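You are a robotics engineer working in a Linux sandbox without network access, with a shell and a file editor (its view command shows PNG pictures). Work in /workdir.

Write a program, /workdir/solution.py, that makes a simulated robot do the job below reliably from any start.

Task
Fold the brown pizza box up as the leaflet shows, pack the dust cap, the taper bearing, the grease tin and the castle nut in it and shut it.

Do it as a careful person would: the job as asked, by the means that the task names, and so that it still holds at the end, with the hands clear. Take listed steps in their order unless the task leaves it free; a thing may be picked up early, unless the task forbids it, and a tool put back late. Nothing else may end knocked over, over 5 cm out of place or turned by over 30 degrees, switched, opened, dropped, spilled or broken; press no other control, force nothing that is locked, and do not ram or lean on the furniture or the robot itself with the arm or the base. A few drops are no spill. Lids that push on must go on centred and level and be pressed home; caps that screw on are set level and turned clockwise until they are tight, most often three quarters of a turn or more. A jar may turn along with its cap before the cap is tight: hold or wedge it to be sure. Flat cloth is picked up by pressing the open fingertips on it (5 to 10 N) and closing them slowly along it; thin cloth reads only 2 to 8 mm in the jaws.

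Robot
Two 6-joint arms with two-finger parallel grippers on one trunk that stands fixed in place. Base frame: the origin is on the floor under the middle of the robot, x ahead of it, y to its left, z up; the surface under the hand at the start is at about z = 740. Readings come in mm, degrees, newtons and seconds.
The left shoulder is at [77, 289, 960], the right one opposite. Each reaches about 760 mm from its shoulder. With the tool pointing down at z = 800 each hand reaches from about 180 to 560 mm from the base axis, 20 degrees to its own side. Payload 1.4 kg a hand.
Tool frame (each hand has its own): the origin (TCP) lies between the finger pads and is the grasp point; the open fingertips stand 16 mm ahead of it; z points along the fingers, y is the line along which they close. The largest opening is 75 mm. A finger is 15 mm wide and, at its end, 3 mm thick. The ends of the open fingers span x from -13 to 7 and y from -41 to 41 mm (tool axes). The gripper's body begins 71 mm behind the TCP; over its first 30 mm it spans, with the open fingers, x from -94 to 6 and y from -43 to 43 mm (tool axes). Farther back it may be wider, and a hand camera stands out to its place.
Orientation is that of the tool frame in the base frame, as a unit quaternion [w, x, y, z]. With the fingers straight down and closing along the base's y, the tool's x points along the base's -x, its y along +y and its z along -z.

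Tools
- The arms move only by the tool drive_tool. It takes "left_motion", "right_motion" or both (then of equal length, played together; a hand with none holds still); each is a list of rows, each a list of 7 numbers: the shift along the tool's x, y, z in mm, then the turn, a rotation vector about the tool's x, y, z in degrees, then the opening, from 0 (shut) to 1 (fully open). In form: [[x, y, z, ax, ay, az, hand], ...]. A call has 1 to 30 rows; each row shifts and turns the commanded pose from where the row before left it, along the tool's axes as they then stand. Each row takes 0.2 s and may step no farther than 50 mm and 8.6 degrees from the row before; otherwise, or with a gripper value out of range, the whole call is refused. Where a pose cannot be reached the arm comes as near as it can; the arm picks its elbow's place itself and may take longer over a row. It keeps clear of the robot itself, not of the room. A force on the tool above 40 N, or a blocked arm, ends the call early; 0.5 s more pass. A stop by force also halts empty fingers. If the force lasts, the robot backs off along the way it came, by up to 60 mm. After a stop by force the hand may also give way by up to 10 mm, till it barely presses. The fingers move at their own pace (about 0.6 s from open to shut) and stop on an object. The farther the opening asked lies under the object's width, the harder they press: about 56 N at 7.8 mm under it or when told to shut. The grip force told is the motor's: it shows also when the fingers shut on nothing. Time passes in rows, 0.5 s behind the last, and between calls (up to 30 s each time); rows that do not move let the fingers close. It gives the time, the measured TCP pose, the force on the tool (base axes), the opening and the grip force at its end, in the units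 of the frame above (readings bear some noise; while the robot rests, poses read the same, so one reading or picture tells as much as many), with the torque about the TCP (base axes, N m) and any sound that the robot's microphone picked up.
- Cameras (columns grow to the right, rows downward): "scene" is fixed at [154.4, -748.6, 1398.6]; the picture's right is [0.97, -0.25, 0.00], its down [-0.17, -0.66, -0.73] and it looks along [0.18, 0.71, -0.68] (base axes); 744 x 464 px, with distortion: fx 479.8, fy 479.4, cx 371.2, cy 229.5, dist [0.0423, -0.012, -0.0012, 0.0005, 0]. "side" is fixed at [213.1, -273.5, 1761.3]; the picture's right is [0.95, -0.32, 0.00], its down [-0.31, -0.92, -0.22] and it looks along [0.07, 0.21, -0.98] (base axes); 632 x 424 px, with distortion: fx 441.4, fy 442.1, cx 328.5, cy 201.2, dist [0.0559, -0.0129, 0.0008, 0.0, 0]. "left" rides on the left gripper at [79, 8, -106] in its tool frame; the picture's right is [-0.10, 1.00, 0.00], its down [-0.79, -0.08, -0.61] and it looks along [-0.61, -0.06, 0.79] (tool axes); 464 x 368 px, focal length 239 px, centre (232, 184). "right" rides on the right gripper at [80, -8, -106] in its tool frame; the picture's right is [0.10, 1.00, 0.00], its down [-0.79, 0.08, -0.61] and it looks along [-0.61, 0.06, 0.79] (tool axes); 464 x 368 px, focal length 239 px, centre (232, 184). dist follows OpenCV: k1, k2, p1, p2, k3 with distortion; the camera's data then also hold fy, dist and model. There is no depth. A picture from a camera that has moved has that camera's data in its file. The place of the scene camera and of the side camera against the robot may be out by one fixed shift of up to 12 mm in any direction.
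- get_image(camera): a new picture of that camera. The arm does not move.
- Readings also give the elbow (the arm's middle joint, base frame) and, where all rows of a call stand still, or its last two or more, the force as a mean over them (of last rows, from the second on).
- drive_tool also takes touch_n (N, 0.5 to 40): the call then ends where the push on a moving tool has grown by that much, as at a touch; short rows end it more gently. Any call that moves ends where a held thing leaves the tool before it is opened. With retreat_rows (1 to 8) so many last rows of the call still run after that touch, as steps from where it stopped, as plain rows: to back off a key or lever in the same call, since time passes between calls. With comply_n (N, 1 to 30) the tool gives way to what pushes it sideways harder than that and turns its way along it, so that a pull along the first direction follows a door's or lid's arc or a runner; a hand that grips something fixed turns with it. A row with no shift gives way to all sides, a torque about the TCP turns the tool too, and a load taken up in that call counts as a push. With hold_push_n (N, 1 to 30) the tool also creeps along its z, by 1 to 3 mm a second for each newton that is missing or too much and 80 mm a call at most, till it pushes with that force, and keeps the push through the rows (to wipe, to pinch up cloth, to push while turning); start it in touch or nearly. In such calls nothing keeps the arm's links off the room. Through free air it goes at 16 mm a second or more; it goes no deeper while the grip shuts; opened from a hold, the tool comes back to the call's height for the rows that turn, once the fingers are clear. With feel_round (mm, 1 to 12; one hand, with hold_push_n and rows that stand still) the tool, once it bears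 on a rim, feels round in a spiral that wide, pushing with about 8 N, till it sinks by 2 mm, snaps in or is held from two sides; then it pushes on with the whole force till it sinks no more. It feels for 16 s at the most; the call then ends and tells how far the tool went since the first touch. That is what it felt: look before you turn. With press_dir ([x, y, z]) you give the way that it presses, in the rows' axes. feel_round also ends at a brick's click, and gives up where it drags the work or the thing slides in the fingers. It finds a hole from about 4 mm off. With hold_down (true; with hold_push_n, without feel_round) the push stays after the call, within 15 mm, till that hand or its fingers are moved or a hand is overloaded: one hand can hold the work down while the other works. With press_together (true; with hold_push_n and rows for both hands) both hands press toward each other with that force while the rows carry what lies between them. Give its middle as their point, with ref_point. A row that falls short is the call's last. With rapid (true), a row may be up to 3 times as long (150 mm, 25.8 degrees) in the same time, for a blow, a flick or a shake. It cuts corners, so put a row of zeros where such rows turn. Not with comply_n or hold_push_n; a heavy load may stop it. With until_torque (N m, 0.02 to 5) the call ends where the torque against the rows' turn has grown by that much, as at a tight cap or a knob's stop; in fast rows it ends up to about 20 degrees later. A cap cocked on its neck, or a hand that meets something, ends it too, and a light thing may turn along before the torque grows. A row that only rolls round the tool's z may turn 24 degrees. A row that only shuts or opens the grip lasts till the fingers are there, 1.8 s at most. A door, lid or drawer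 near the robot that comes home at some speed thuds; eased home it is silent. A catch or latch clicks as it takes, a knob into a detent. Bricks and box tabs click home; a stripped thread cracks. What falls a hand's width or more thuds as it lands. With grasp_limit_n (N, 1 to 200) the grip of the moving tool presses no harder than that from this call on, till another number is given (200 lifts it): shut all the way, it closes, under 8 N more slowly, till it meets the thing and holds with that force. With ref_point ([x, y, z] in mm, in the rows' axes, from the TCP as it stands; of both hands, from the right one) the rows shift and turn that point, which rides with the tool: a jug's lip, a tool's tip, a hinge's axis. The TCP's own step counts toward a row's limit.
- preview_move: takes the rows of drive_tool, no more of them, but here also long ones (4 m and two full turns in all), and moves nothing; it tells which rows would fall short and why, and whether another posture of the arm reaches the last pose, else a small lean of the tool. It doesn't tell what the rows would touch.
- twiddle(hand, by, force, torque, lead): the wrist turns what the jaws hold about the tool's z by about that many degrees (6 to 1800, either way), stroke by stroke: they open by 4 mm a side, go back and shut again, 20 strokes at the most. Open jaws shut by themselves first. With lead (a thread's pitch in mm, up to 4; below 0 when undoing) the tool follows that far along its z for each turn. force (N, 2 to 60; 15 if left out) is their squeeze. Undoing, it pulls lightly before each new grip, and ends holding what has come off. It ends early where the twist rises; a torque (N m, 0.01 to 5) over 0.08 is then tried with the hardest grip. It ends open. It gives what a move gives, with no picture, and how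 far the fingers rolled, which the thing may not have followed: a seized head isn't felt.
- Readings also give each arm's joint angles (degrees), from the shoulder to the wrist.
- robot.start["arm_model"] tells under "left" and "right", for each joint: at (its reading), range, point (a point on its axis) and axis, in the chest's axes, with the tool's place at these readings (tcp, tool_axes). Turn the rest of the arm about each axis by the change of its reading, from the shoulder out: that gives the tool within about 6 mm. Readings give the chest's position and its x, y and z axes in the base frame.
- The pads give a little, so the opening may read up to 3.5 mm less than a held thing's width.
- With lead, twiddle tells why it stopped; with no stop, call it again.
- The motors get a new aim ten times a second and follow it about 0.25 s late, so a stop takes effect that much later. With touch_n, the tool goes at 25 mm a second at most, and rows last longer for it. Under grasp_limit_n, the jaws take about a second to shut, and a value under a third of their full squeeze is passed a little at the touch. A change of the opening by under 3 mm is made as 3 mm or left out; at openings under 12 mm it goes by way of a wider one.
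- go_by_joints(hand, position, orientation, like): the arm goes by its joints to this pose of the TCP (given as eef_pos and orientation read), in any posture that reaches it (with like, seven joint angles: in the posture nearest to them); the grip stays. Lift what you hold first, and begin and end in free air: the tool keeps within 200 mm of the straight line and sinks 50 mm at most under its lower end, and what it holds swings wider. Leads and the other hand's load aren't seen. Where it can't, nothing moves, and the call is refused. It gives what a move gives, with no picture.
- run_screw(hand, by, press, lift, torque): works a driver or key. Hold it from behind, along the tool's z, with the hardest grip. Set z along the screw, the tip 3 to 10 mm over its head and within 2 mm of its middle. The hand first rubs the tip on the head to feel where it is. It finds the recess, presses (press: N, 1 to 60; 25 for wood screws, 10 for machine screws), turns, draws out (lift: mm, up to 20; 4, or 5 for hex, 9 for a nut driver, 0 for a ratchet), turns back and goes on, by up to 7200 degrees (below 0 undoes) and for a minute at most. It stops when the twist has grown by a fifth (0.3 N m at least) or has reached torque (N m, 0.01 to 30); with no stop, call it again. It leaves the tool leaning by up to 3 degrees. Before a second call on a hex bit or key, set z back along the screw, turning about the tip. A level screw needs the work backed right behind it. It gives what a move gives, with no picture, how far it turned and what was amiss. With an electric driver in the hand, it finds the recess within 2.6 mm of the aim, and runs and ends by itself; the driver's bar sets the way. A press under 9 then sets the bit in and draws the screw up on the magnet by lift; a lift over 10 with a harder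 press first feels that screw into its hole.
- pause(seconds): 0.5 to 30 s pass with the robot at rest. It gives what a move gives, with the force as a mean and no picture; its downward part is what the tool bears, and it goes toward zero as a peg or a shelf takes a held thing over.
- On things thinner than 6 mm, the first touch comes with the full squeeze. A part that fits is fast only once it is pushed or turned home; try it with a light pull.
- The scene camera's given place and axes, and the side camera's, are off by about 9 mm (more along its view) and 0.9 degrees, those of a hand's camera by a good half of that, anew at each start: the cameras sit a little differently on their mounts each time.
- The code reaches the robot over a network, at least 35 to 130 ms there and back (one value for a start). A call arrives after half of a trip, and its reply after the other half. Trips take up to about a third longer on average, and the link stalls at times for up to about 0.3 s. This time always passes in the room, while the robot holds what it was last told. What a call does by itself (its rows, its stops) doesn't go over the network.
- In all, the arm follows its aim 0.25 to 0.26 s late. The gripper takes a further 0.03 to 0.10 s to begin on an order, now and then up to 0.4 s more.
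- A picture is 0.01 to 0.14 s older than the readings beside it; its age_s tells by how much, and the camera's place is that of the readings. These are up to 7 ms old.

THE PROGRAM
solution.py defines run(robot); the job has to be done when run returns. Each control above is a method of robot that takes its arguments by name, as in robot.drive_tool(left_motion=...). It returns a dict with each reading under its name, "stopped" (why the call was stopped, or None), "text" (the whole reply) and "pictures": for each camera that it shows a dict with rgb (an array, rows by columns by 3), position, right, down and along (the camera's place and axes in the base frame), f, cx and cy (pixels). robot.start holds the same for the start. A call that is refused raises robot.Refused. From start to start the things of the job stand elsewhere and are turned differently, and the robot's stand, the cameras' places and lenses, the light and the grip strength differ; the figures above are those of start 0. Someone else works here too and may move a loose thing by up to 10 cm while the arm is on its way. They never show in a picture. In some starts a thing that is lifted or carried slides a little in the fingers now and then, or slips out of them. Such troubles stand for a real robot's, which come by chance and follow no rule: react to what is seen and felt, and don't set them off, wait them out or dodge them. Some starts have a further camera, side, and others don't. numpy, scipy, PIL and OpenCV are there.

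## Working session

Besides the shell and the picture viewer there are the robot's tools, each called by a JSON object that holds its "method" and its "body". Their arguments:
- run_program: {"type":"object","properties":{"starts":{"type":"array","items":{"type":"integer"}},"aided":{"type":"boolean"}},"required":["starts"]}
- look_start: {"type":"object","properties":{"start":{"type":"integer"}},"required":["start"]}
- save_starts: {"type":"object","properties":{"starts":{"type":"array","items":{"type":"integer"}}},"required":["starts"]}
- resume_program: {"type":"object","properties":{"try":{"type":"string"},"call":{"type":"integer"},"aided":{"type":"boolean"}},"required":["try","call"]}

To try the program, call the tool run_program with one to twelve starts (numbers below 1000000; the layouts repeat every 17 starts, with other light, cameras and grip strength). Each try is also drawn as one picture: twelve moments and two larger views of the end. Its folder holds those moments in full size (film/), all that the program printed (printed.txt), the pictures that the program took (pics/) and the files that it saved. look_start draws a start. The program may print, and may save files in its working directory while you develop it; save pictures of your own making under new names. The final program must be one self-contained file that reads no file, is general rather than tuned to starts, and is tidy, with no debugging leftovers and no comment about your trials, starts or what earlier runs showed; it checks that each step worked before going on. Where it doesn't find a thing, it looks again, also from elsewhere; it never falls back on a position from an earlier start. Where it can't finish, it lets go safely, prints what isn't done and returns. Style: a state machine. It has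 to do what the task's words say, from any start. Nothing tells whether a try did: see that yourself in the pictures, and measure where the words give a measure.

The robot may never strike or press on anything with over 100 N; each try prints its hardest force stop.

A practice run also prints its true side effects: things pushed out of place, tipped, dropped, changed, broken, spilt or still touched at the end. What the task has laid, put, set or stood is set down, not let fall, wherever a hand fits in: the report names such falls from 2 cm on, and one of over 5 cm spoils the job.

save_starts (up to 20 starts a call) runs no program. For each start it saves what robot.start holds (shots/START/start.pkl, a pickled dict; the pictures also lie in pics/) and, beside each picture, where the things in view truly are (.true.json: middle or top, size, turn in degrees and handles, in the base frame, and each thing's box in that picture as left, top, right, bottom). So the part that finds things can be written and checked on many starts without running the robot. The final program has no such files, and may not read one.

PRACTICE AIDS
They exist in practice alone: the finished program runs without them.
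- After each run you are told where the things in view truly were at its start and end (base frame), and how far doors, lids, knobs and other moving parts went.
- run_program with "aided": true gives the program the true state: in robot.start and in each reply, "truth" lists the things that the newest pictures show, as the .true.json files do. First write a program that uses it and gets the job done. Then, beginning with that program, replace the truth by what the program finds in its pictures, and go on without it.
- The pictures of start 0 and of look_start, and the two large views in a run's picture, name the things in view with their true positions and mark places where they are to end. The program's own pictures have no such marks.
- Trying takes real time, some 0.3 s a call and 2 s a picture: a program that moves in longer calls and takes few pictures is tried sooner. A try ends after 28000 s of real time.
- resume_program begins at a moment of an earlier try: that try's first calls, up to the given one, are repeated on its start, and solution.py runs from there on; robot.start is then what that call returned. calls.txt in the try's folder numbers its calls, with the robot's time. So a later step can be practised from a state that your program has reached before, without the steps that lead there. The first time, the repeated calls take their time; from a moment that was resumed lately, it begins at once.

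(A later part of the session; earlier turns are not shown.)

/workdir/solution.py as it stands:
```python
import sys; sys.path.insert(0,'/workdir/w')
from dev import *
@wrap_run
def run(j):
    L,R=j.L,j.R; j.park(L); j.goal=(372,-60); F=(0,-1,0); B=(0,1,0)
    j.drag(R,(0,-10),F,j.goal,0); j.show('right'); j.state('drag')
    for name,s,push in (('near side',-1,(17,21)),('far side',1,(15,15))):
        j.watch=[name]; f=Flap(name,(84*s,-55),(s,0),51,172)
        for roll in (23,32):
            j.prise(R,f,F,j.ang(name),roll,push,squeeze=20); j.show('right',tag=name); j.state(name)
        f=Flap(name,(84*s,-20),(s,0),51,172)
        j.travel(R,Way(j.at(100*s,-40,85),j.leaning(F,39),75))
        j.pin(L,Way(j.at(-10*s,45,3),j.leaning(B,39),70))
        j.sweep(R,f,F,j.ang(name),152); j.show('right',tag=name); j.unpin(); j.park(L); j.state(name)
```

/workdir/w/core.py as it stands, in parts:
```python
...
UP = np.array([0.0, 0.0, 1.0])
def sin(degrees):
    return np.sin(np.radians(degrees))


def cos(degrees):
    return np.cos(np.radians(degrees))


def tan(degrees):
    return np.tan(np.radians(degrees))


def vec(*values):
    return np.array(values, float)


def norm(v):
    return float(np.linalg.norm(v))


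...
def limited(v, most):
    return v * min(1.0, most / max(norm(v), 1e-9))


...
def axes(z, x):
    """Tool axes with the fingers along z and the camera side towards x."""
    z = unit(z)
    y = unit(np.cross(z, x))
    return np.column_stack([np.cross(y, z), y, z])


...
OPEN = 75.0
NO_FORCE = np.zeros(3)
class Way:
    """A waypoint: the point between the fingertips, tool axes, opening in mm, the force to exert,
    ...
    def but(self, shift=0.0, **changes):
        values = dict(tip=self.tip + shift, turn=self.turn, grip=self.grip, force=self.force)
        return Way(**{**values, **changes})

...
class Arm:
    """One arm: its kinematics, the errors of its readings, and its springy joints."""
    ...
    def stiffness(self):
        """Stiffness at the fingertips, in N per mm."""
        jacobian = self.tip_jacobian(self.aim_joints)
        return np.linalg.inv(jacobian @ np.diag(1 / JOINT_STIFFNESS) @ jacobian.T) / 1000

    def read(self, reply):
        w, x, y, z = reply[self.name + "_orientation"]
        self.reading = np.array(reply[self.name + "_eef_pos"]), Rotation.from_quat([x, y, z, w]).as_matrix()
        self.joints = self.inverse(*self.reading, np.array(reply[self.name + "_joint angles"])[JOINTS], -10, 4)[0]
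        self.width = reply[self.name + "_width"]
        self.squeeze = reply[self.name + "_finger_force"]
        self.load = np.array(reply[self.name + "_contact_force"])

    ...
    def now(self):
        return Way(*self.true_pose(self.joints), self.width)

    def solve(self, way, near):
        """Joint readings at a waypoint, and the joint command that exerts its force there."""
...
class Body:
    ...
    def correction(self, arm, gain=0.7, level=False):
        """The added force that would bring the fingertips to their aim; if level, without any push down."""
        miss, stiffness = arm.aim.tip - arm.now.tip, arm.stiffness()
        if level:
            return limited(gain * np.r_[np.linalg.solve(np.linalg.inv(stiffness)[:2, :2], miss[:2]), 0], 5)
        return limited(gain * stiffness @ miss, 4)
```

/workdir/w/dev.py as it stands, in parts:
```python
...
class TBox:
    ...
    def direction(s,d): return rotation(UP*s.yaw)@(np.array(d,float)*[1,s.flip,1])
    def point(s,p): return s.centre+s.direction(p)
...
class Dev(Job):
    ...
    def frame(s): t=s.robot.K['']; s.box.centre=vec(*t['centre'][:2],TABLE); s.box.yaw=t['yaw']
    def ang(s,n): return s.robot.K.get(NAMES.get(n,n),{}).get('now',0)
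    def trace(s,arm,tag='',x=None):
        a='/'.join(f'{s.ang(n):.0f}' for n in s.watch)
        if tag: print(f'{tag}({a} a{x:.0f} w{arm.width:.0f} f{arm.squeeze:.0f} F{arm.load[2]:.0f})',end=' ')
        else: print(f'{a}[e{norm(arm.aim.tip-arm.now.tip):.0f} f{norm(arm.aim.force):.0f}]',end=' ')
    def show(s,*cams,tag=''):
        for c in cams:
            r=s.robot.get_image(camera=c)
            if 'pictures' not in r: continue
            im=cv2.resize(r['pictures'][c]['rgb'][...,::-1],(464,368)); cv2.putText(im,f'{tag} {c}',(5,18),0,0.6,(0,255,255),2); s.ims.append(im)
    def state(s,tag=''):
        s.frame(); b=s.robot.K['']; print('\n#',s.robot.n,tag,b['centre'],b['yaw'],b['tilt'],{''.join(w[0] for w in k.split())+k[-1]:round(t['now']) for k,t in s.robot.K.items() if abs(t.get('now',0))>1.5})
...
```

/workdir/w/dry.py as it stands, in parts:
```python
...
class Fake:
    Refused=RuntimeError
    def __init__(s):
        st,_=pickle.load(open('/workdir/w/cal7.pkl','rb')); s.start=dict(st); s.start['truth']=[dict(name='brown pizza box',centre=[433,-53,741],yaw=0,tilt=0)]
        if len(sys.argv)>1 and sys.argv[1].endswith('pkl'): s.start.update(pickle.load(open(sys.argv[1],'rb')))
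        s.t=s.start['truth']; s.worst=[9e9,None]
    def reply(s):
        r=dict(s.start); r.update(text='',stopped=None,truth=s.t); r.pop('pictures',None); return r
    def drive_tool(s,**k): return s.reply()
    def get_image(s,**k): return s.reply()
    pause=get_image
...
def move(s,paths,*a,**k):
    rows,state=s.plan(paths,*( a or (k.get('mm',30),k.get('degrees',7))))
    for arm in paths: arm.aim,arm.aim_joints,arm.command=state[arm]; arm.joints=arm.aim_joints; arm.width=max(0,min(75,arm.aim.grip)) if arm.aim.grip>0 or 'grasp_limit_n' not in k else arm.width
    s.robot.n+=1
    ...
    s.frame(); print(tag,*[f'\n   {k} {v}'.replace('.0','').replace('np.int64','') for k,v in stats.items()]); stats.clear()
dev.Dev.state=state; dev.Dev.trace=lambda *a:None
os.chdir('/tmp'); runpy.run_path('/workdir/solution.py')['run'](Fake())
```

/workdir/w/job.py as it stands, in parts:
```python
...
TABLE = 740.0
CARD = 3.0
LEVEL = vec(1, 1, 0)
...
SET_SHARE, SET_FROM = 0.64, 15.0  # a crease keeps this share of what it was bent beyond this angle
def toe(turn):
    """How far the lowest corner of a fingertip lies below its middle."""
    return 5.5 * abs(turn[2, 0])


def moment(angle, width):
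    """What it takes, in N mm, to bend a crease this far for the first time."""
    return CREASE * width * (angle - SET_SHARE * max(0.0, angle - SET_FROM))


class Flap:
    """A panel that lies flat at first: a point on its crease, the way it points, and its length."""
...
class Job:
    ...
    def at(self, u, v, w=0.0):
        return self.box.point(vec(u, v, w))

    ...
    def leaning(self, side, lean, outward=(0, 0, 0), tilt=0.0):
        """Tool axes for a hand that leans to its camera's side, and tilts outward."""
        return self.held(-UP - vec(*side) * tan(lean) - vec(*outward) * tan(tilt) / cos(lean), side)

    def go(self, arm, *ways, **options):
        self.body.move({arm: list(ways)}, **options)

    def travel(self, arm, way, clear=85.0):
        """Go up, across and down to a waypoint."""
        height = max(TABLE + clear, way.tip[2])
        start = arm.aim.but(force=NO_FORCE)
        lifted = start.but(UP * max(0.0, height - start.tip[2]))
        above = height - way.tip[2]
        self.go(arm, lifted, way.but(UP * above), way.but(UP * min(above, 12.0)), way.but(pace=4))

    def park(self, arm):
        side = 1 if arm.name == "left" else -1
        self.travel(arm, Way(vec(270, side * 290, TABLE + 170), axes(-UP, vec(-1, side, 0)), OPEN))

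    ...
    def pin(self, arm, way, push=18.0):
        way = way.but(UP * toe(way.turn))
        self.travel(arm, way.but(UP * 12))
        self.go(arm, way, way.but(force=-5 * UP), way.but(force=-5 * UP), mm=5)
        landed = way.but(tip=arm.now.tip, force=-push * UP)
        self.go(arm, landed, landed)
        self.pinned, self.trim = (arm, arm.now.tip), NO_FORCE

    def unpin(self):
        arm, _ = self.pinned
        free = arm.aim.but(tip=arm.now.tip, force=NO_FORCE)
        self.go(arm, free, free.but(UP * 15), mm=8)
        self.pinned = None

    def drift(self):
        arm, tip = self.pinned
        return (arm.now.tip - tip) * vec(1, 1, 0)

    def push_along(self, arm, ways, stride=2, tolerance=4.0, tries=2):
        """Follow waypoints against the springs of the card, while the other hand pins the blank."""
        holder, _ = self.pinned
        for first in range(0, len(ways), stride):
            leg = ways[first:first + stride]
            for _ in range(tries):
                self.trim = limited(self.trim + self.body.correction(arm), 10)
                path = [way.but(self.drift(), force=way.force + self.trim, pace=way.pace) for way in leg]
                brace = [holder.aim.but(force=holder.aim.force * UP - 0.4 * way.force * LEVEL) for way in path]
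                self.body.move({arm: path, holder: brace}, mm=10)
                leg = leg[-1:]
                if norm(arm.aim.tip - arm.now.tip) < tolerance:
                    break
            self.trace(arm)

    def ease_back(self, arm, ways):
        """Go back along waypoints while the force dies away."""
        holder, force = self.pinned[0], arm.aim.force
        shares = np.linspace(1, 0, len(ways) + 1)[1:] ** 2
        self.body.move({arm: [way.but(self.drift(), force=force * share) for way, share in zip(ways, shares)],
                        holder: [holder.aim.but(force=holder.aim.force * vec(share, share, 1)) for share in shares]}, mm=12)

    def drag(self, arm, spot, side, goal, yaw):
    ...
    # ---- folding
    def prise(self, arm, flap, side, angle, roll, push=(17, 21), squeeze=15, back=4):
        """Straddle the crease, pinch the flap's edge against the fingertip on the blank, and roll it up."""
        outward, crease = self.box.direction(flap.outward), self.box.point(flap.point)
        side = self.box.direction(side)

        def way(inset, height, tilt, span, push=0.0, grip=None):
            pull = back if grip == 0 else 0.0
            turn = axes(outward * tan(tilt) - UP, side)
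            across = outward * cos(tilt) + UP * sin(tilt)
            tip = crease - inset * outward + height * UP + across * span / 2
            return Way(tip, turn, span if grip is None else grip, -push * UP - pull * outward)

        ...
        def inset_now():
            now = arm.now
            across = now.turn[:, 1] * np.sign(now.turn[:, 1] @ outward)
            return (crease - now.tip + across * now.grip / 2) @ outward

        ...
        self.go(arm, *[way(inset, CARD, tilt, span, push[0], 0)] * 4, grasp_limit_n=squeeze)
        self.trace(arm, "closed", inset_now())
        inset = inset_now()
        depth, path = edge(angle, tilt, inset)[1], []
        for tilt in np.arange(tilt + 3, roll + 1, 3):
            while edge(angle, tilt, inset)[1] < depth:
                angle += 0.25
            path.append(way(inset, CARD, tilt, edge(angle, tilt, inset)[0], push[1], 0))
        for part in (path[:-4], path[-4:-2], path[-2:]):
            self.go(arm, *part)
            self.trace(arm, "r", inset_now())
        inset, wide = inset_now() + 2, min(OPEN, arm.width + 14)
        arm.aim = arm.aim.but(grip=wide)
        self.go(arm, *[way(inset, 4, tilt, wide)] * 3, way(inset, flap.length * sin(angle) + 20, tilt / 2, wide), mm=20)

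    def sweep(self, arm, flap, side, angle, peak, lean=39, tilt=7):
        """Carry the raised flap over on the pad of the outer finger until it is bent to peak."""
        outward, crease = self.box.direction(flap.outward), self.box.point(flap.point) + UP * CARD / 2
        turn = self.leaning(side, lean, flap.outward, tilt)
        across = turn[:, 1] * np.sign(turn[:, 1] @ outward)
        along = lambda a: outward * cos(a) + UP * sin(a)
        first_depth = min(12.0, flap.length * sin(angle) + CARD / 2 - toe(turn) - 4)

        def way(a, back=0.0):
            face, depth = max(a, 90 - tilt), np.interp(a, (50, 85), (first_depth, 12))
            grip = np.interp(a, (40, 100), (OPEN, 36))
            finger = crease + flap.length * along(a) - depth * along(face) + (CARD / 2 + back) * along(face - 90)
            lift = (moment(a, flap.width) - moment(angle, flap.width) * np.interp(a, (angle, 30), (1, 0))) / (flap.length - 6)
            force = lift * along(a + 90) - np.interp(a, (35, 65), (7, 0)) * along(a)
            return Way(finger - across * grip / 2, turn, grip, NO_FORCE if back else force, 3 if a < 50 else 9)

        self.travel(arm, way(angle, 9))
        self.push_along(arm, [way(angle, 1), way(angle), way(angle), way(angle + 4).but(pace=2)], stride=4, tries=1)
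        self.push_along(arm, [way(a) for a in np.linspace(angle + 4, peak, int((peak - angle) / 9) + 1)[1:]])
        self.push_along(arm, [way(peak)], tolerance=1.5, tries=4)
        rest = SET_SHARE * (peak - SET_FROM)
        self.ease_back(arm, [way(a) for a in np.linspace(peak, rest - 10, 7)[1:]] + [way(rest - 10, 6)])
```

{"method": "run_program", "body": {"starts": [7], "aided": true}}

```text
start 7: the program ran to its end; ended at 152 s after 95 calls; force stops 0; side effects: none; picture: runs/031_start7/film.png
truly, at the start (base frame, mm): brown pizza box middle [433.0, -53.0, 741.0], turned 0.0 degrees; dust cap middle [291.0, -372.0, 749.0], turned -15.0 degrees; brown pizza box inside top [433.0, -51.0, 743.0], turned 0.0 degrees; taper bearing middle [398.0, -391.0, 749.0], turned -2.0 degrees; grease tin middle [548.0, 400.0, 749.0], turned -127.0 degrees; castle nut middle [306.0, 323.0, 749.0], turned 110.0 degrees; brown pizza box left front ear middle [323.0, -167.0, 741.0], turned to -0.0 degrees (shut 90.0, open 0.0); brown pizza box wall top middle [433.0, -196.0, 741.0], turned to -0.0 degrees (shut 90.0, open 0.0); brown pizza box front wall middle [433.0, -168.0, 741.0], turned to -0.0 degrees (shut 90.0, open 0.0); brown pizza box inner wall middle [432.0, -225.0, 741.0], turned to -0.0 degrees (shut 90.0, open 0.0); brown pizza box left side middle [323.0, -52.0, 741.0], turned to 0.0 degrees (shut 90.0, open 0.0); brown pizza box left back ear middle [324.0, 62.0, 741.0], turned to 0.0 degrees (shut 90.0, open 0.0); brown pizza box right front ear middle [542.0, -168.0, 741.0], turned to -0.0 degrees (shut 90.0, open 0.0); brown pizza box left lid wing middle [335.0, 175.0, 741.0], turned to 0.0 degrees (shut 90.0, open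 0.0); brown pizza box back wall middle [434.0, 62.0, 741.0], turned to -0.0 degrees (shut 90.0, open 0.0); brown pizza box right side middle [543.0, -53.0, 741.0], turned to 0.0 degrees (shut 90.0, open 0.0)
truly, at the end (base frame, mm): brown pizza box middle [383.0, -62.0, 741.0], turned -3.0 degrees; dust cap middle [291.0, -372.0, 749.0], turned -15.0 degrees; brown pizza box inside top [383.0, -60.0, 743.0], turned -3.0 degrees; taper bearing middle [398.0, -391.0, 749.0], turned -2.0 degrees; grease tin middle [548.0, 400.0, 749.0], turned -127.0 degrees; castle nut middle [306.0, 323.0, 749.0], turned 110.0 degrees; brown pizza box right side middle [493.0, -68.0, 746.0], turned to 9.4 degrees (shut 90.0, open 0.0); brown pizza box right front ear middle [486.0, -183.0, 746.0], turned to 0.7 degrees (shut 90.0, open 0.0); brown pizza box front wall middle [377.0, -177.0, 742.0], turned to 0.1 degrees (shut 90.0, open 0.0); brown pizza box wall top middle [375.0, -206.0, 742.0], turned to -0.0 degrees (shut 90.0, open 0.0); brown pizza box right back ear middle [499.0, 46.0, 746.0], turned to 0.0 degrees (shut 90.0, open 0.0); brown pizza box inner wall middle [374.0, -234.0, 742.0], turned to -0.0 degrees (shut 90.0, open 0.0); brown pizza box back wall middle [390.0, 52.0, 741.0], turned to -0.0 degrees (shut 90.0, open 0.0); brown pizza box left side middle [274.0, -56.0, 744.0], turned to 6.1 degrees (shut 90.0, open 0.0); brown pizza box left front ear middle [268.0, -171.0, 744.0], turned to 0.0 degrees (shut 90.0, open 0.0); brown pizza box left lid wing middle [297.0, 171.0, 742.0], turned to 0.1 degrees (shut 90.0, open 0.0)
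truly, parts that move: brown pizza box left front ear turns from 90 (shut) to 0 (open) degrees: -0 at the start, -0 to -0 on the way, 0 at the end; brown pizza box wall top turns from 90 (shut) to 0 (open) degrees: -0 at the start, -0 to -0 on the way, -0 at the end; brown pizza box front wall turns from 90 (shut) to 0 (open) degrees: -0 at the start, -0 to 0.1 on the way, 0.1 at the end; brown pizza box inner wall turns from 90 (shut) to 0 (open) degrees: -0 at the start, -0 to -0 on the way, -0 at the end; brown pizza box left side turns from 90 (shut) to 0 (open) degrees: 0 at the start, 0 to 16.1 on the way, 6.1 at the end; brown pizza box left back ear turns from 90 (shut) to 0 (open) degrees: 0 at the start, 0 to 0 on the way, 0 at the end; brown pizza box right front ear turns from 90 (shut) to 0 (open) degrees: -0 at the start, -0 to 0.7 on the way, 0.7 at the end; brown pizza box left lid wing turns from 90 (shut) to 0 (open) degrees: 0 at the start, 0 to 0.1 on the way, 0.1 at the end

# 10 drag [381.0, -57.0, 742.0] -3.0 0 {}
closed(0 a16 w68 f17 F17) r(16 a16 w67 f17 F19) r(5 a7 w17 f0 F10) r(5 a5 w0 f10 F7) 
# 18 near side [377.0, -57.0, 742.0] -4.0 0 {'lse': 5}
closed(6 a11 w61 f16 F16) r(6 a6 w29 f0 F8) r(6 a3 w12 f0 F8) r(6 a2 w0 f0 F6) 
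# 26 near side [380.0, -57.0, 742.0] -3.0 0 {'lse': 6}
10[e5 f8] 6[e18 f12] 6[e6 f7] 6[e3 f1] 6[e3 f2] 6[e2 f7] 6[e4 f6] 6[e4 f3] 6[e3 f1] 6[e0 f0] 
# 49 near side [382.0, -60.0, 742.0] -3.0 0 {'lse': 6}
closed(-0 a5 w46 f6 F24) r(0 a0 w15 f0 F22) r(0 a-1 w0 f0 F22) r(0 a-0 w0 f0 F21) 
# 57 far side [381.0, -60.0, 742.0] -3.0 0 {'lse': 6}
closed(0 a24 w71 f17 F23) r(9 a22 w56 f0 F22) r(9 a18 w35 f0 F20) r(9 a15 w17 f0 F14) 
# 65 far side [383.0, -60.0, 742.0] -3.0 0 {'lse': 6, 'rse': 9}
9[e8 f7] 27[e6 f9] 9[e7 f5] 9[e2 f2] 9[e4 f1] 9[e1 f1] 9[e4 f2] 9[e4 f1] 9[e3 f1] 9[e1 f1] 
# 91 far side [383.0, -62.0, 741.0] -3.0 0 {'lse': 6, 'rse': 9}

# 95 end [383.0, -62.0, 741.0] -3.0 0 {'lse': 6, 'rse': 9}
```

```bash
cd /workdir; sed -i 's/squeeze=15, back=4)/squeeze=15, back=0)/' w/job.py; cp runs/030_start7/solution.py solution.py; sed -i 's/- toe(turn) - 1$/- toe(turn) - 1.5/; s/j.travel(R,way(angle,9)); rep();/j.travel(R,way(angle,9).but(UP*5)); rep(); j.go(R,way(angle,9).but(UP*(R.aim.tip[2]-R.now.tip[2])),mm=2); rep();/; s/j.go(R,way(angle,1)); rep()/j.go(R,way(angle,1),mm=3); rep()/' solution.py; grep -n "d0 =\|way(angle,9)" solution.py
```

```text
15:        d0 = flap.length * sin(angle) + CARD / 2 - toe(turn) - 1.5
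23:        j.travel(R,way(angle,9).but(UP*5)); rep(); j.go(R,way(angle,9).but(UP*(R.aim.tip[2]-R.now.tip[2])),mm=2); rep(); j.go(R,way(angle,1),mm=3); rep()
```

{"method": "resume_program", "body": {"try": "029_start7", "call": 76, "aided": true}}

```text
start 7: the program ran to its end; ended at 180 s after 47 calls; force stops 0; side effects: none; picture: runs/032_start7/film.png
truly, at the start (base frame, mm): brown pizza box middle [433.0, -53.0, 741.0], turned 0.0 degrees; dust cap middle [291.0, -372.0, 749.0], turned -15.0 degrees; brown pizza box inside top [433.0, -51.0, 743.0], turned 0.0 degrees; taper bearing middle [398.0, -391.0, 749.0], turned -2.0 degrees; grease tin middle [548.0, 400.0, 749.0], turned -127.0 degrees; castle nut middle [306.0, 323.0, 749.0], turned 110.0 degrees; brown pizza box left front ear middle [323.0, -167.0, 741.0], turned to -0.0 degrees (shut 90.0, open 0.0); brown pizza box wall top middle [433.0, -196.0, 741.0], turned to -0.0 degrees (shut 90.0, open 0.0); brown pizza box front wall middle [433.0, -168.0, 741.0], turned to -0.0 degrees (shut 90.0, open 0.0); brown pizza box inner wall middle [432.0, -225.0, 741.0], turned to -0.0 degrees (shut 90.0, open 0.0); brown pizza box left side middle [323.0, -52.0, 741.0], turned to 0.0 degrees (shut 90.0, open 0.0); brown pizza box left back ear middle [324.0, 62.0, 741.0], turned to 0.0 degrees (shut 90.0, open 0.0); brown pizza box right front ear middle [542.0, -168.0, 741.0], turned to -0.0 degrees (shut 90.0, open 0.0); brown pizza box left lid wing middle [335.0, 175.0, 741.0], turned to 0.0 degrees (shut 90.0, open 0.0); brown pizza box back wall middle [434.0, 62.0, 741.0], turned to -0.0 degrees (shut 90.0, open 0.0); brown pizza box right side middle [543.0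, -53.0, 741.0], turned to 0.0 degrees (shut 90.0, open 0.0)
truly, at the end (base frame, mm): brown pizza box middle [385.0, -68.0, 741.0], turned -2.0 degrees; dust cap middle [291.0, -372.0, 749.0], turned -15.0 degrees; brown pizza box inside top [385.0, -66.0, 743.0], turned -2.0 degrees; taper bearing middle [398.0, -391.0, 749.0], turned -2.0 degrees; grease tin middle [548.0, 400.0, 749.0], turned -127.0 degrees; castle nut middle [306.0, 323.0, 749.0], turned 110.0 degrees; brown pizza box right side middle [494.0, -72.0, 747.0], turned to 12.4 degrees (shut 90.0, open 0.0); brown pizza box right front ear middle [489.0, -187.0, 747.0], turned to -0.0 degrees (shut 90.0, open 0.0); brown pizza box front wall middle [380.0, -182.0, 742.0], turned to 0.0 degrees (shut 90.0, open 0.0); brown pizza box right back ear middle [499.0, 42.0, 747.0], turned to 0.0 degrees (shut 90.0, open 0.0); brown pizza box wall top middle [379.0, -211.0, 742.0], turned to -0.0 degrees (shut 90.0, open 0.0); brown pizza box inner wall middle [378.0, -240.0, 742.0], turned to -0.0 degrees (shut 90.0, open 0.0); brown pizza box back wall middle [390.0, 47.0, 741.0], turned to -0.0 degrees (shut 90.0, open 0.0); box leaflet middle [693.0, -141.0, 873.0], turned -91.0 degrees; brown pizza box left side middle [277.0, -63.0, 750.0], turned to 18.2 degrees (shut 90.0, open 0.0); brown pizza box left lid wing middle [296.0, 164.0, 742.0], turned to 0.0 degrees (shut 90.0, open 0.0)
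truly, parts that move: brown pizza box left front ear turns from 90 (shut) to 0 (open) degrees: -0 at the start, -0 to -0 on the way, 0 at the end; brown pizza box wall top turns from 90 (shut) to 0 (open) degrees: -0 at the start, -0 to -0 on the way, -0 at the end; brown pizza box front wall turns from 90 (shut) to 0 (open) degrees: -0 at the start, -0 to -0 on the way, 0 at the end; brown pizza box inner wall turns from 90 (shut) to 0 (open) degrees: -0 at the start, -0 to -0 on the way, -0 at the end; brown pizza box left side turns from 90 (shut) to 0 (open) degrees: 0 at the start, 0 to 42.4 on the way, 18.2 at the end; brown pizza box left back ear turns from 90 (shut) to 0 (open) degrees: 0 at the start, 0 to 0.1 on the way, 0 at the end; brown pizza box right front ear turns from 90 (shut) to 0 (open) degrees: -0 at the start, -0 to -0 on the way, -0 at the end; brown pizza box left lid wing turns from 90 (shut) to 0 (open) degrees: 0 at the start, 0 to 0 on the way, 0 at the end
9: out10.8 dep0.3 F0,3 dr-0| 9: out11.0 dep5.3 F-1,2 dr-0| 9: out1.2 dep5.0 F3,1 dr-0| 11: out-3.9 dep3.8 F8,-1 dr3| 11: out-3.5 dep3.9 F4,-2 dr3| 15: out-3.8 dep3.7 F3,-4 dr3| 17: out-4.0 dep3.7 F6,-4 dr3| 20: out-3.9 dep3.7 F3,-6 dr2| 25: out-4.4 dep3.6 F6,-6 dr2| 28: out-4.8 dep3.6 F6,-6 dr2| 32: out-5.7 dep2.8 F6,-8 dr1| 37: out-5.8 dep2.3 F9,-3 dr1| 42: out-6.0 dep2.6 F6,-4 dr-0| 
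# 22 near side [385.0, -66.0, 742.0] -2.0 0 {'rse': 7, 'lse': 18}
7: out11.0 dep-2.4 F3,1 dr0| 7: out10.7 dep3.3 F-4,0 dr0| 7: out5.4 dep3.0 F7,-1 dr0| 7: out-0.3 dep5.6 F7,8 dr4| 7: out-0.0 dep5.6 F-1,7 dr4| 7: out-2.1 dep4.9 F5,3 dr4| 7: out-2.2 dep4.5 F10,2 dr4| 9: out-2.2 dep4.0 F10,-2 dr4| 12: out-1.8 dep3.9 F10,-3 dr4| 17: out-2.3 dep3.8 F11,-2 dr4| 20: out-2.4 dep3.8 F12,-2 dr4| 24: out-2.3 dep4.1 F11,-3 dr3| 31: out-2.6 dep4.3 F11,-4 dr4| 
# 43 far side [385.0, -68.0, 741.0] -2.0 0 {'rse': 12, 'lse': 18}

# 47 end [385.0, -68.0, 741.0] -2.0 0 {'rse': 12, 'lse': 18}
```

```bash
cd /workdir; python3 - <<'E'
s=open('w/job.py').read()
a=s.index("    def sweep")
s=s[:a]+'''    def bend(self, arm, flap, side, angle, peak, lean=39, tilt=7, preload=10):
        """Push the pad of the outer finger against a flap's edge and carry the flap over until it is bent to peak."""
        outward, crease = self.box.direction(flap.outward), self.box.point(flap.point) + UP * CARD / 2
        turn = self.leaning(side, lean, flap.outward, tilt)
        across = turn[:, 1] * np.sign(turn[:, 1] @ outward)
        along = lambda a: outward * cos(a) + UP * sin(a)
        room = flap.length * sin(angle) + CARD / 2 - toe(turn)
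        first_depth = min(12.0, room)

        def way(a, back=0.0):
            face, depth = max(a, 90 - tilt), np.interp(a, (50, 85), (first_depth, 13))
            grip = np.interp(a, (60, 110), (OPEN, 36))
            finger = crease + flap.length * along(a) - depth * along(face) + (CARD / 2 * sin(a) + back) * along(face - 90)
            lift = (moment(a, flap.width) - moment(angle, flap.width) * np.interp(a, (angle, 30), (1, 0))) / (flap.length - 6)
            force = lift * along(a + 90) - np.interp(a, (45, 80), (preload, 0)) * along(a)
            return Way(finger - across * grip / 2, turn, grip, NO_FORCE if back else force, 3 if a < 50 else 8)

        self.travel(arm, way(angle, 5).but(UP * 5))
        self.go(arm, way(angle, 5).but(-UP * (1 if room < 12 else 0), pace=2))
        self.note(arm, crease, outward, flap)
        self.braced(arm, [way(angle).but(force=way(angle).force * share - 1.5 * UP * (room < 6)) for share in (0.3, 0.6, 1, 1)])
        self.note(arm, crease, outward, flap)
        steps = [a for a in (6, 12, 18, 24, 31, 39, 48, 60, 75, 90, 105, 120, 135) if angle + 3 < a < peak - 3] + [peak] * 5
        last, trim = angle, 0.0
        for a in steps:
            miss, tangent = arm.aim.tip - arm.now.tip, along(last + 90)
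            if last <= 60 and miss @ along(last) > 16:
                self.ease_back(arm, [way(last, 10).but(UP * 10)] * 2)
                print("slip", end=" ")
                return False
            if last == peak and miss @ tangent < 1.2:
                break
            if last > 60:
                self.trim = limited(self.trim + self.body.correction(arm), 12)
            elif last > angle:
                trim += np.clip(0.6 * (tangent @ arm.stiffness() @ tangent) * (miss @ tangent), -3, 3)
                self.trim = trim * along(a + 90)
            self.braced(arm, [way(b) for b in ((last + a) / 2, a)][last == a:])
            self.note(arm, crease, outward, flap)
            last = a
        rest = max(SET_SHARE * (peak - SET_FROM), angle)
        end = rest - 10 if peak > 60 else rest
        self.ease_back(arm, [way(a) for a in np.linspace(peak, end, 6)[1:]] + [way(end, 6).but(UP * 3)])
        return True
'''
s=s.replace("    def push_along(",'''    def braced(self, arm, ways):
        """Follow waypoints relative to the pinned blank, with the holding hand taking up the push."""
        holder, _ = self.pinned
        path = [way.but(self.drift(), force=way.force + self.trim, pace=way.pace) for way in ways]
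        brace = [holder.aim.but(force=holder.aim.force * UP - 0.6 * way.force * LEVEL) for way in ways]
        self.body.move({arm: path, holder: brace}, mm=10)

    def push_along(''')
s=s.replace("for share in shares]}, mm=12)","for share in shares]}, mm=12)\n        self.trim = NO_FORCE")
open('w/job.py','w').write(s)
s=open('w/dev.py').read()
s=s.replace("    def show(",'''    def note(s,arm,crease,outward,flap):
        n=arm.now; f=n.tip+n.turn[:,1]*np.sign(n.turn[:,1]@outward)*n.grip/2-crease-s.drift(); a=s.ang(flap.name); L=flap.length
        if a<70: print(f'{a:.0f}:o{f@outward-L*cos(a):.0f},d{L*sin(a)-f[2]+toe(n.turn)-1.5:.1f},t{norm(s.trim):.0f}',end=' ')
        else: print(f'{a:.0f}:r{norm([f@outward,f[2]]):.0f},t{norm(s.trim):.0f}',end=' ')
    def show(''')
open('w/dev.py','w').write(s)
E
sed -i 's/dev.Dev.trace=lambda/dev.Dev.note=dev.Dev.trace=lambda/' w/dry.py
cat > solution.py <<'E'
import sys; sys.path.insert(0,'/workdir/w')
from dev import *
@wrap_run
def run(j):
    L,R=j.L,j.R; F=(0,-1,0); B=(0,1,0); j.show('scene'); j.frame()
    for name,s in (('near side',-1),('far side',1)):
        f=Flap(name,(84*s,-20),(s,0),51,172)
        j.travel(R,Way(j.at(100*s,-40,85),j.leaning(F,39),75))
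        j.pin(L,Way(j.at(-10*s,45,3),j.leaning(B,39),70),20)
        for k in range(4):
            j.frame(); j.pinned=(L,L.now.tip); a=j.ang(name); peak=27 if a<3 else 152
            ok=j.bend(R,f,F,a,peak); j.show('right',tag=name); j.state(name)
            if ok and peak>100: break
        j.unpin(); j.park(L)
E
python3 w/dry.py runs/029_start7/last.pkl | cut -c1-200 | tail -8
```

```text
Traceback (most recent call last):
  File "/workdir/w/dry.py", line 47, in <module>
    os.chdir('/tmp'); runpy.run_path('/workdir/solution.py')['run'](Fake())
                                                                    ~~~~^^
  File "/workdir/w/dry.py", line 8, in __init__
    if len(sys.argv)>1 and sys.argv[1].endswith('pkl'): s.start.update(pickle.load(open(sys.argv[1],'rb')))
                                                                                   ~~~~^^^^^^^^^^^^^^^^^^
FileNotFoundError: [Errno 2] No such file or directory: 'runs/029_start7/last.pkl'
```

{"method": "resume_program", "body": {"try": "029_start7", "call": 10, "aided": true}}

```text
start 7: the program ran to its end; ended at 116 s after 71 calls; force stops 0; side effects: none; picture: runs/033_start7/film.png
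truly, at the start (base frame, mm): brown pizza box middle [433.0, -53.0, 741.0], turned 0.0 degrees; dust cap middle [291.0, -372.0, 749.0], turned -15.0 degrees; brown pizza box inside top [433.0, -51.0, 743.0], turned 0.0 degrees; taper bearing middle [398.0, -391.0, 749.0], turned -2.0 degrees; grease tin middle [548.0, 400.0, 749.0], turned -127.0 degrees; castle nut middle [306.0, 323.0, 749.0], turned 110.0 degrees; brown pizza box left front ear middle [323.0, -167.0, 741.0], turned to -0.0 degrees (shut 90.0, open 0.0); brown pizza box wall top middle [433.0, -196.0, 741.0], turned to -0.0 degrees (shut 90.0, open 0.0); brown pizza box front wall middle [433.0, -168.0, 741.0], turned to -0.0 degrees (shut 90.0, open 0.0); brown pizza box inner wall middle [432.0, -225.0, 741.0], turned to -0.0 degrees (shut 90.0, open 0.0); brown pizza box left side middle [323.0, -52.0, 741.0], turned to 0.0 degrees (shut 90.0, open 0.0); brown pizza box left back ear middle [324.0, 62.0, 741.0], turned to 0.0 degrees (shut 90.0, open 0.0); brown pizza box right front ear middle [542.0, -168.0, 741.0], turned to -0.0 degrees (shut 90.0, open 0.0); brown pizza box left lid wing middle [335.0, 175.0, 741.0], turned to 0.0 degrees (shut 90.0, open 0.0); brown pizza box back wall middle [434.0, 62.0, 741.0], turned to -0.0 degrees (shut 90.0, open 0.0); brown pizza box right side middle [543.0, -53.0, 741.0], turned to 0.0 degrees (shut 90.0, open 0.0)
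truly, at the end (base frame, mm): brown pizza box middle [384.0, -61.0, 742.0], turned -2.0 degrees; dust cap middle [291.0, -372.0, 749.0], turned -15.0 degrees; brown pizza box inside top [384.0, -59.0, 743.0], turned -2.0 degrees; taper bearing middle [398.0, -391.0, 749.0], turned -2.0 degrees; grease tin middle [548.0, 400.0, 749.0], turned -127.0 degrees; castle nut middle [306.0, 323.0, 749.0], turned 110.0 degrees; brown pizza box right side middle [493.0, -65.0, 742.0], turned to 0.3 degrees (shut 90.0, open 0.0); brown pizza box right front ear middle [488.0, -180.0, 742.0], turned to 0.0 degrees (shut 90.0, open 0.0); brown pizza box front wall middle [379.0, -175.0, 742.0], turned to 0.0 degrees (shut 90.0, open 0.0); brown pizza box right back ear middle [497.0, 49.0, 742.0], turned to 0.0 degrees (shut 90.0, open 0.0); brown pizza box wall top middle [378.0, -204.0, 742.0], turned to -0.0 degrees (shut 90.0, open 0.0); brown pizza box back wall middle [388.0, 54.0, 742.0], turned to 0.0 degrees (shut 90.0, open 0.0); brown pizza box inner wall middle [377.0, -233.0, 742.0], turned to -0.0 degrees (shut 90.0, open 0.0); box leaflet middle [693.0, -141.0, 873.0], turned -91.0 degrees; brown pizza box left lid wing middle [293.0, 171.0, 742.0], turned to 0.0 degrees (shut 90.0, open 0.0); brown pizza box left side middle [274.0, -56.0, 742.0], turned to 0.0 degrees (shut 90.0, open 0.0)
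truly, parts that move: brown pizza box left front ear turns from 90 (shut) to 0 (open) degrees: -0 at the start, -0 to -0 on the way, 0 at the end; brown pizza box wall top turns from 90 (shut) to 0 (open) degrees: -0 at the start, -0 to -0 on the way, -0 at the end; brown pizza box front wall turns from 90 (shut) to 0 (open) degrees: -0 at the start, -0 to -0 on the way, 0 at the end; brown pizza box inner wall turns from 90 (shut) to 0 (open) degrees: -0 at the start, -0 to -0 on the way, -0 at the end; brown pizza box left side turns from 90 (shut) to 0 (open) degrees: 0 at the start, 0 to 0.6 on the way, 0 at the end; brown pizza box left back ear turns from 90 (shut) to 0 (open) degrees: 0 at the start, 0 to 0.1 on the way, 0.1 at the end; brown pizza box right front ear turns from 90 (shut) to 0 (open) degrees: -0 at the start, -0 to -0 on the way, 0 at the end; brown pizza box left lid wing turns from 90 (shut) to 0 (open) degrees: 0 at the start, 0 to 0 on the way, 0 at the end
0:o6,d-0.8,t0 0:o-8,d-2.6,t0 0:o-35,d-14.6,t0 slip 
# 11 near side [382.0, -57.0, 741.0] -3.0 0 {}
0:o5,d0.1,t0 0:o-36,d-9.2,t0 slip 
# 16 near side [382.0, -58.0, 741.0] -3.0 0 {}
0:o5,d0.4,t0 1:o-9,d-2.0,t0 0:o-33,d-13.7,t0 slip 
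# 22 near side [383.0, -59.0, 741.0] -2.0 0 {}
0:o6,d-1.0,t0 0:o-38,d-8.1,t0 slip 
# 27 near side [384.0, -59.0, 741.0] -2.0 0 {}
0:o5,d-0.6,t0 0:o-6,d2.2,t0 0:o-7,d0.7,t0 3:o-7,d-0.1,t2 0:o-35,d-9.2,t5 slip 
# 41 far side [383.0, -60.0, 741.0] -2.0 0 {}
0:o4,d-0.9,t0 0:o-8,d1.6,t0 0:o-7,d1.0,t0 3:o-7,d0.0,t2 0:o-37,d-9.1,t5 slip 
# 49 far side [383.0, -60.0, 741.0] -2.0 0 {}
0:o4,d-1.9,t0 0:o-8,d1.9,t0 0:o-8,d0.5,t0 3:o-7,d-0.4,t2 0:o-34,d-9.4,t5 slip 
# 57 far side [383.0, -60.0, 741.0] -2.0 0 {}
0:o4,d-0.6,t0 0:o-8,d1.8,t0 0:o-7,d0.5,t0 2:o-7,d-0.4,t2 0:o-36,d-9.1,t5 slip 
# 65 far side [384.0, -61.0, 741.0] -2.0 0 {}

# 71 end [384.0, -61.0, 742.0] -2.0 0 {}
```

```bash
cd /workdir
sed -i 's/- 1.5 \* UP \* (room < 6))/- 3 * UP * (room < 8))/' w/job.py
sed -i "s#^    Refused=RuntimeError#    Refused=RuntimeError#; s#pickle.load(open(sys.argv\[1\],'rb'))#pickle.load(open('/workdir/'+sys.argv[1],'rb'))#" w/dry.py
python3 - <<'E'
s=open('/workdir/w/job.py').read()
s=s.replace('''        for part in (path[:-4], path[-4:-2], path[-2:]):
            self.go(arm, *part)
            self.trace(arm, "r", inset_now())
''','''        self.go(arm, *path)
        self.trace(arm, "r", inset_now())
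''')
open('/workdir/w/job.py','w').write(s)
E
cat > solution.py <<'E'
import sys; sys.path.insert(0,'/workdir/w')
from dev import *
@wrap_run
def run(j):
    L,R=j.L,j.R; F=(0,-1,0); B=(0,1,0); j.show('scene'); j.frame()
    for name,s,push in (('near side',-1,(17,21)),('far side',1,(16,16))):
        j.watch=[name]
        for k in range(3):
            if j.ang(name)>4: break
            j.prise(R,Flap(name,(84*s,-55),(s,0),51,172),F,j.ang(name),21,push); j.show('right',tag=name); j.state(name)
        f=Flap(name,(84*s,-20),(s,0),51,172)
        j.travel(R,Way(j.at(100*s,-40,85),j.leaning(F,39),75))
        j.pin(L,Way(j.at(-10*s,45,3),j.leaning(B,39),70),20)
        for k in range(3):
            j.frame(); j.pinned=(L,L.now.tip); a=j.ang(name)
            ok=j.bend(R,f,F,a,152); j.show('right',tag=name); j.state(name)
            if ok: break
        j.unpin(); j.park(L)
E
```

```text
(no output)
```

{"method": "resume_program", "body": {"try": "029_start7", "call": 10, "aided": true}}

```text
start 7: the program ran to its end; ended at 78 s after 41 calls; force stops 0; side effects: none; picture: runs/034_start7/film.png
truly, at the start (base frame, mm): brown pizza box middle [433.0, -53.0, 741.0], turned 0.0 degrees; dust cap middle [291.0, -372.0, 749.0], turned -15.0 degrees; brown pizza box inside top [433.0, -51.0, 743.0], turned 0.0 degrees; taper bearing middle [398.0, -391.0, 749.0], turned -2.0 degrees; grease tin middle [548.0, 400.0, 749.0], turned -127.0 degrees; castle nut middle [306.0, 323.0, 749.0], turned 110.0 degrees; brown pizza box left front ear middle [323.0, -167.0, 741.0], turned to -0.0 degrees (shut 90.0, open 0.0); brown pizza box wall top middle [433.0, -196.0, 741.0], turned to -0.0 degrees (shut 90.0, open 0.0); brown pizza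 box front wall middle [433.0, -168.0, 741.0], turned to -0.0 degrees (shut 90.0, open 0.0); brown pizza box inner wall middle [432.0, -225.0, 741.0], turned to -0.0 degrees (shut 90.0, open 0.0); brown pizza box left side middle [323.0, -52.0, 741.0], turned to 0.0 degrees (shut 90.0, open 0.0); brown pizza box left back ear middle [324.0, 62.0, 741.0], turned to 0.0 degrees (shut 90.0, open 0.0); brown pizza box right front ear middle [542.0, -168.0, 741.0], turned to -0.0 degrees (shut 90.0, open 0.0); brown pizza box left lid wing middle [335.0, 175.0, 741.0], turned to 0.0 degrees (shut 90.0, open 0.0); brown pizza box back wall middle [434.0, 62.0, 741.0], turned to -0.0 degrees (shut 90.0, open 0.0); brown pizza box right side middle [543.0, -53.0, 741.0], turned to 0.0 degrees (shut 90.0, open 0.0)
truly, at the end (base frame, mm): brown pizza box middle [383.0, -60.0, 742.0], turned -2.0 degrees; dust cap middle [291.0, -372.0, 749.0], turned -15.0 degrees; brown pizza box inside top [383.0, -58.0, 743.0], turned -2.0 degrees; taper bearing middle [398.0, -391.0, 749.0], turned -2.0 degrees; grease tin middle [548.0, 400.0, 749.0], turned -127.0 degrees; castle nut middle [306.0, 323.0, 749.0], turned 110.0 degrees; brown pizza box right side middle [493.0, -64.0, 742.0], turned to 0.0 degrees (shut 90.0, open 0.0); brown pizza box right front ear middle [488.0, -179.0, 742.0], turned to 0.7 degrees (shut 90.0, open 0.0); brown pizza box front wall middle [379.0, -175.0, 742.0], turned to 0.0 degrees (shut 90.0, open 0.0); brown pizza box wall top middle [378.0, -204.0, 742.0], turned to -0.0 degrees (shut 90.0, open 0.0); brown pizza box inner wall middle [376.0, -232.0, 742.0], turned to -0.0 degrees (shut 90.0, open 0.0); brown pizza box right back ear middle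 [497.0, 50.0, 742.0], turned to 0.0 degrees (shut 90.0, open 0.0); brown pizza box back wall middle [388.0, 55.0, 741.0], turned to -0.0 degrees (shut 90.0, open 0.0); box leaflet middle [693.0, -141.0, 873.0], turned -91.0 degrees; brown pizza box left side middle [274.0, -56.0, 746.0], turned to 10.0 degrees (shut 90.0, open 0.0); brown pizza box left front ear middle [270.0, -170.0, 746.0], turned to 0.0 degrees (shut 90.0, open 0.0)
truly, parts that move: brown pizza box left front ear turns from 90 (shut) to 0 (open) degrees: -0 at the start, -0 to -0 on the way, 0 at the end; brown pizza box wall top turns from 90 (shut) to 0 (open) degrees: -0 at the start, -0 to -0 on the way, -0 at the end; brown pizza box front wall turns from 90 (shut) to 0 (open) degrees: -0 at the start, -0 to -0 on the way, 0 at the end; brown pizza box inner wall turns from 90 (shut) to 0 (open) degrees: -0 at the start, -0 to -0 on the way, -0 at the end; brown pizza box left side turns from 90 (shut) to 0 (open) degrees: 0 at the start, 0 to 19.9 on the way, 10 at the end; brown pizza box left back ear turns from 90 (shut) to 0 (open) degrees: 0 at the start, 0 to 0.1 on the way, 0.1 at the end; brown pizza box right front ear turns from 90 (shut) to 0 (open) degrees: -0 at the start, -0 to 0.7 on the way, 0.7 at the end; brown pizza box left lid wing turns from 90 (shut) to 0 (open) degrees: 0 at the start, 0 to 0 on the way, 0 at the end
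closed(0 a15 w69 f9 F17) r(8 a13 w55 f0 F17) 
# 7 near side [381.0, -57.0, 742.0] -3.0 0 {'lse': 8}
8:o6,d6.5,t0 8:o-8,d5.9,t0 12:o-8,d5.6,t0 17:o-8,d5.8,t3 20:o-8,d5.1,t6 16:o-6,d0.6,t9 10:o-22,d-13.1,t6 10:o-16,d-13.5,t9 10:o-22,d-22.6,t6 10:o-35,d-27.2,t5 10:o-50,d-28.2,t6 10:o-57,d-23.9,t6 10:o-65,d-20.5,t6 10:o-71,d-12.5,t6 10:o-72,d-3.0,t6 
# 29 near side [382.0, -60.0, 741.0] -3.0 0 {'lse': 10}
closed(-0 a5 w50 f5 F19) r(0 a-1 w14 f0 F20) 
# 37 far side [383.0, -60.0, 742.0] -2.0 0 {'lse': 10}

ERR Trouble('the right hand cannot reach [ 482. -118.  825.] [ 26.  66.  36.  87.  88. -60.]') [('run', 10), ('prise', 148), ('travel', 51), ('go', 43), ('move', 224), ('plan', 207), ('solve', 175)]

# 41 end [383.0, -60.0, 742.0] -2.0 0 {'lse': 10}
```

```bash
cd /workdir; sed -n '9,20p' runs/034_start7/calls.txt | tr '\n' ';'; python3 - <<'E'
s=open('/workdir/w/job.py').read()
s=s.replace('''            elif last > angle:
                trim += np.clip(0.6 * (tangent @ arm.stiffness() @ tangent) * (miss @ tangent), -3, 3)
                self.trim = trim * along(a + 90)
''','''            else:
                if last > angle:
                    trim[0] += np.clip(0.4 * (tangent @ arm.stiffness() @ tangent) * (miss @ tangent), -2, 2)
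                if last < 45:
                    trim[1] += np.clip(0.8 * (preload + 2 - arm.load @ along(last)), -2, 5)
                self.trim = trim[0] * along(a + 90) - trim[1] * along(a) * np.interp(a, (45, 80), (1, 0))
''').replace("last, trim = angle, 0.0","last, trim = angle, np.zeros(2)")
s=s.replace("steps = [a for a in (6,","steps = [angle] + [a for a in (6,")
s=s.replace("miss @ along(last) > 16:","miss @ along(last) > 22:")
s=s.replace("height = max(TABLE + clear","height = max(TABLE + clear").replace("clear=85.0","clear=70.0")
open('/workdir/w/job.py','w').write(s)
s=open('/workdir/w/dev.py').read()
s=s.replace("t{norm(s.trim):.0f}',end=' ')\n        else","t{norm(s.trim):.0f},F{arm.load@outward:.0f}/{arm.load[2]:.0f},b{s.drift()@outward:.0f}',end=' ')\n        else")
open('/workdir/w/dev.py','w').write(s)
E
python3 - <<'E'
import sys,pickle; sys.path.insert(0,'/workdir/w')
from dev import *
st,cal=pickle.load(open('/workdir/w/cal7.pkl','rb')); a=Arm(st,'right')
for x,s in((275,-1),(490,1)):
  t=axes(-UP+vec(0,1,0)*tan(39)-vec(s,0,0)*tan(7)/cos(39),vec(0,-1,0)); a.aim_joints=a.solve(Way((x,-80,750),t,75),a.joints)[0]; print(a.aim_joints); print((a.stiffness()*100).round()); print(np.linalg.inv(a.stiffness()))
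E
```

```text
9 15.5 s drive_tool;10 15.6 s get_image;11 15.8 s get_image;12 19.0 s drive_tool;13 21.4 s drive_tool;14 22.8 s drive_tool;15 25.2 s drive_tool;16 27.6 s drive_tool;17 27.7 s get_image;18 30.3 s drive_tool;19 34.5 s drive_tool;20 36.7 s drive_tool;[ 36.7  16.9 153.5 -21.9  64.7 -49.2]
[[  68.   72. -153.]
 [  72.  191. -297.]
 [-153. -297.  593.]]
[[3.5 0.4 1.1]
 [0.4 2.4 1.3]
 [1.1 1.3 1.1]]
[ 17.1  57.9  71.4  45.7  50.7 -67.9]
[[ 36.  12. -22.]
 [ 12.  49. -35.]
 [-22. -35.  91.]]
[[ 3.3 -0.3  0.7]
 [-0.3  2.9  1. ]
 [ 0.7  1.   1.7]]
```

```bash
cd /workdir; python3 - <<'E'
s=open('/workdir/w/job.py').read()
a=s.index("        steps = [angle] +"); b=s.index("        rest = max(SET_SHARE")
s=s[:a]+'''        height, reached = arm.now.tip[2], angle
        for step in [0] + [5] * 4 + [8] * 10:
            reached = np.degrees(np.arcsin(np.clip(sin(angle) + (arm.now.tip[2] - height) / flap.length, 0, 1)))
            offset = arm.now.tip - self.drift() - way(reached).tip
            if offset @ outward < -20:
                self.ease_back(arm, [way(reached, 10).but(UP * 10)] * 2)
                print("slip", end=" ")
                return False
            if reached > min(52, peak - 3):
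                break
            self.braced(arm, [way(a).but(offset, pace=2.5) for a in (reached + step / 2, reached + step)])
            self.note(arm, crease, outward, flap)
        last = reached
        for a in [a for a in (66, 78, 90, 105, 120, 135) if a < peak - 3] + [peak] * 5:
            if last == peak and (arm.aim.tip - arm.now.tip) @ along(peak + 90) < 1.2:
                break
            self.trim = limited(self.trim + self.body.correction(arm), 12)
            self.braced(arm, [way(b).but(offset * np.interp(b, (50, 90), (1, 0))) for b in ((last + a) / 2, a)][last == a:])
            self.note(arm, crease, outward, flap)
            last = a
'''+s[b:]
s=s.replace("np.interp(a, (45, 80), (preload, 0))","np.interp(a, (55, 90), (preload, 0))").replace("np.interp(a, (50, 85), (first_depth, 13))","np.interp(a, (58, 90), (first_depth, 13))")
open('/workdir/w/job.py','w').write(s)
E
python3 - <<'E'
s=open('/workdir/solution.py').read()
s=s.replace("j.prise(R,Flap(name,(84*s,-55),(s,0),51,172),F,j.ang(name),21,push)","j.prise(R,Flap(name,(84*s,-55),(s,0),51,172),F,j.ang(name),21,push,lean=0 if s<0 else 15)")
open('/workdir/solution.py','w').write(s)
s=open('/workdir/w/job.py').read()
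s=s.replace("squeeze=15, back=0)","squeeze=15, lean=0)").replace("            pull = back if grip == 0 else 0.0\n","").replace("-push * UP - pull * outward)","-push * UP)")
s=s.replace("turn = axes(outward * tan(tilt) - UP, side)","turn = axes((outward * sin(tilt) - UP * cos(tilt)) * cos(lean) - side * sin(lean), side)")
s=s.replace("tip = crease - inset * outward + height * UP + across * span / 2","tip = crease - inset * outward + (height + 5.5 * sin(lean)) * UP + across * span / 2")
open('/workdir/w/job.py','w').write(s)
E
sed -n '/def prise/,/def bend/p' w/job.py
```

```text
    def prise(self, arm, flap, side, angle, roll, push=(17, 21), squeeze=15, lean=0):
        """Straddle the crease, pinch the flap's edge against the fingertip on the blank, and roll it up."""
        outward, crease = self.box.direction(flap.outward), self.box.point(flap.point)
        side = self.box.direction(side)

        def way(inset, height, tilt, span, push=0.0, grip=None):
            turn = axes((outward * sin(tilt) - UP * cos(tilt)) * cos(lean) - side * sin(lean), side)
            across = outward * cos(tilt) + UP * sin(tilt)
            tip = crease - inset * outward + (height + 5.5 * sin(lean)) * UP + across * span / 2
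            return Way(tip, turn, span if grip is None else grip, -push * UP)

        def edge(angle, tilt, inset):
            """The flap's edge as seen from the inner fingertip: along the jaws, and up the fingers."""
            far = inset + flap.length * cos(angle) + CARD / 2 * sin(angle)
            high = flap.length * sin(angle) - CARD / 2 * (1 + cos(angle))
            return far * cos(tilt) + high * sin(tilt), high * cos(tilt) - far * sin(tilt)

        def inset_now():
            now = arm.now
            across = now.turn[:, 1] * np.sign(now.turn[:, 1] @ outward)
            return (crease - now.tip + across * now.grip / 2) @ outward

        flat = angle < 4
        inset, tilt = (min(20.0, OPEN - 3 - flap.length), -2.5) if flat else (13.0, -1.0)
        span = edge(angle, tilt, inset)[0]
        wide = min(OPEN, span + (3 if flat else 8))
        self.travel(arm, way(inset, flap.length * sin(angle) + 14, tilt, wide))
        self.go(arm, way(inset, 8, tilt, wide), way(inset, CARD, tilt, wide), *[way(inset, CARD, tilt, wide, 6)] * 2,
                *[way(inset, CARD, tilt, wide, push[0])] * 2, mm=10)
        self.go(arm, *[way(inset, CARD, tilt, span, push[0], 0)] * 4, grasp_limit_n=squeeze)
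        self.trace(arm, "closed", inset_now())
        inset = inset_now()
        depth, path = edge(angle, tilt, inset)[1], []
        for tilt in np.arange(tilt + 3, roll + 1, 3):
            while edge(angle, tilt, inset)[1] < depth:
                angle += 0.25
            path.append(way(inset, CARD, tilt, edge(angle, tilt, inset)[0], push[1], 0))
        self.go(arm, *path)
        self.trace(arm, "r", inset_now())
        inset, wide = inset_now() + 2, min(OPEN, arm.width + 14)
        arm.aim = arm.aim.but(grip=wide)
        self.go(arm, *[way(inset, 4, tilt, wide)] * 3, way(inset, flap.length * sin(angle) + 20, tilt / 2, wide), mm=20)

    def bend(self, arm, flap, side, angle, peak, lean=39, tilt=7, preload=10):
```

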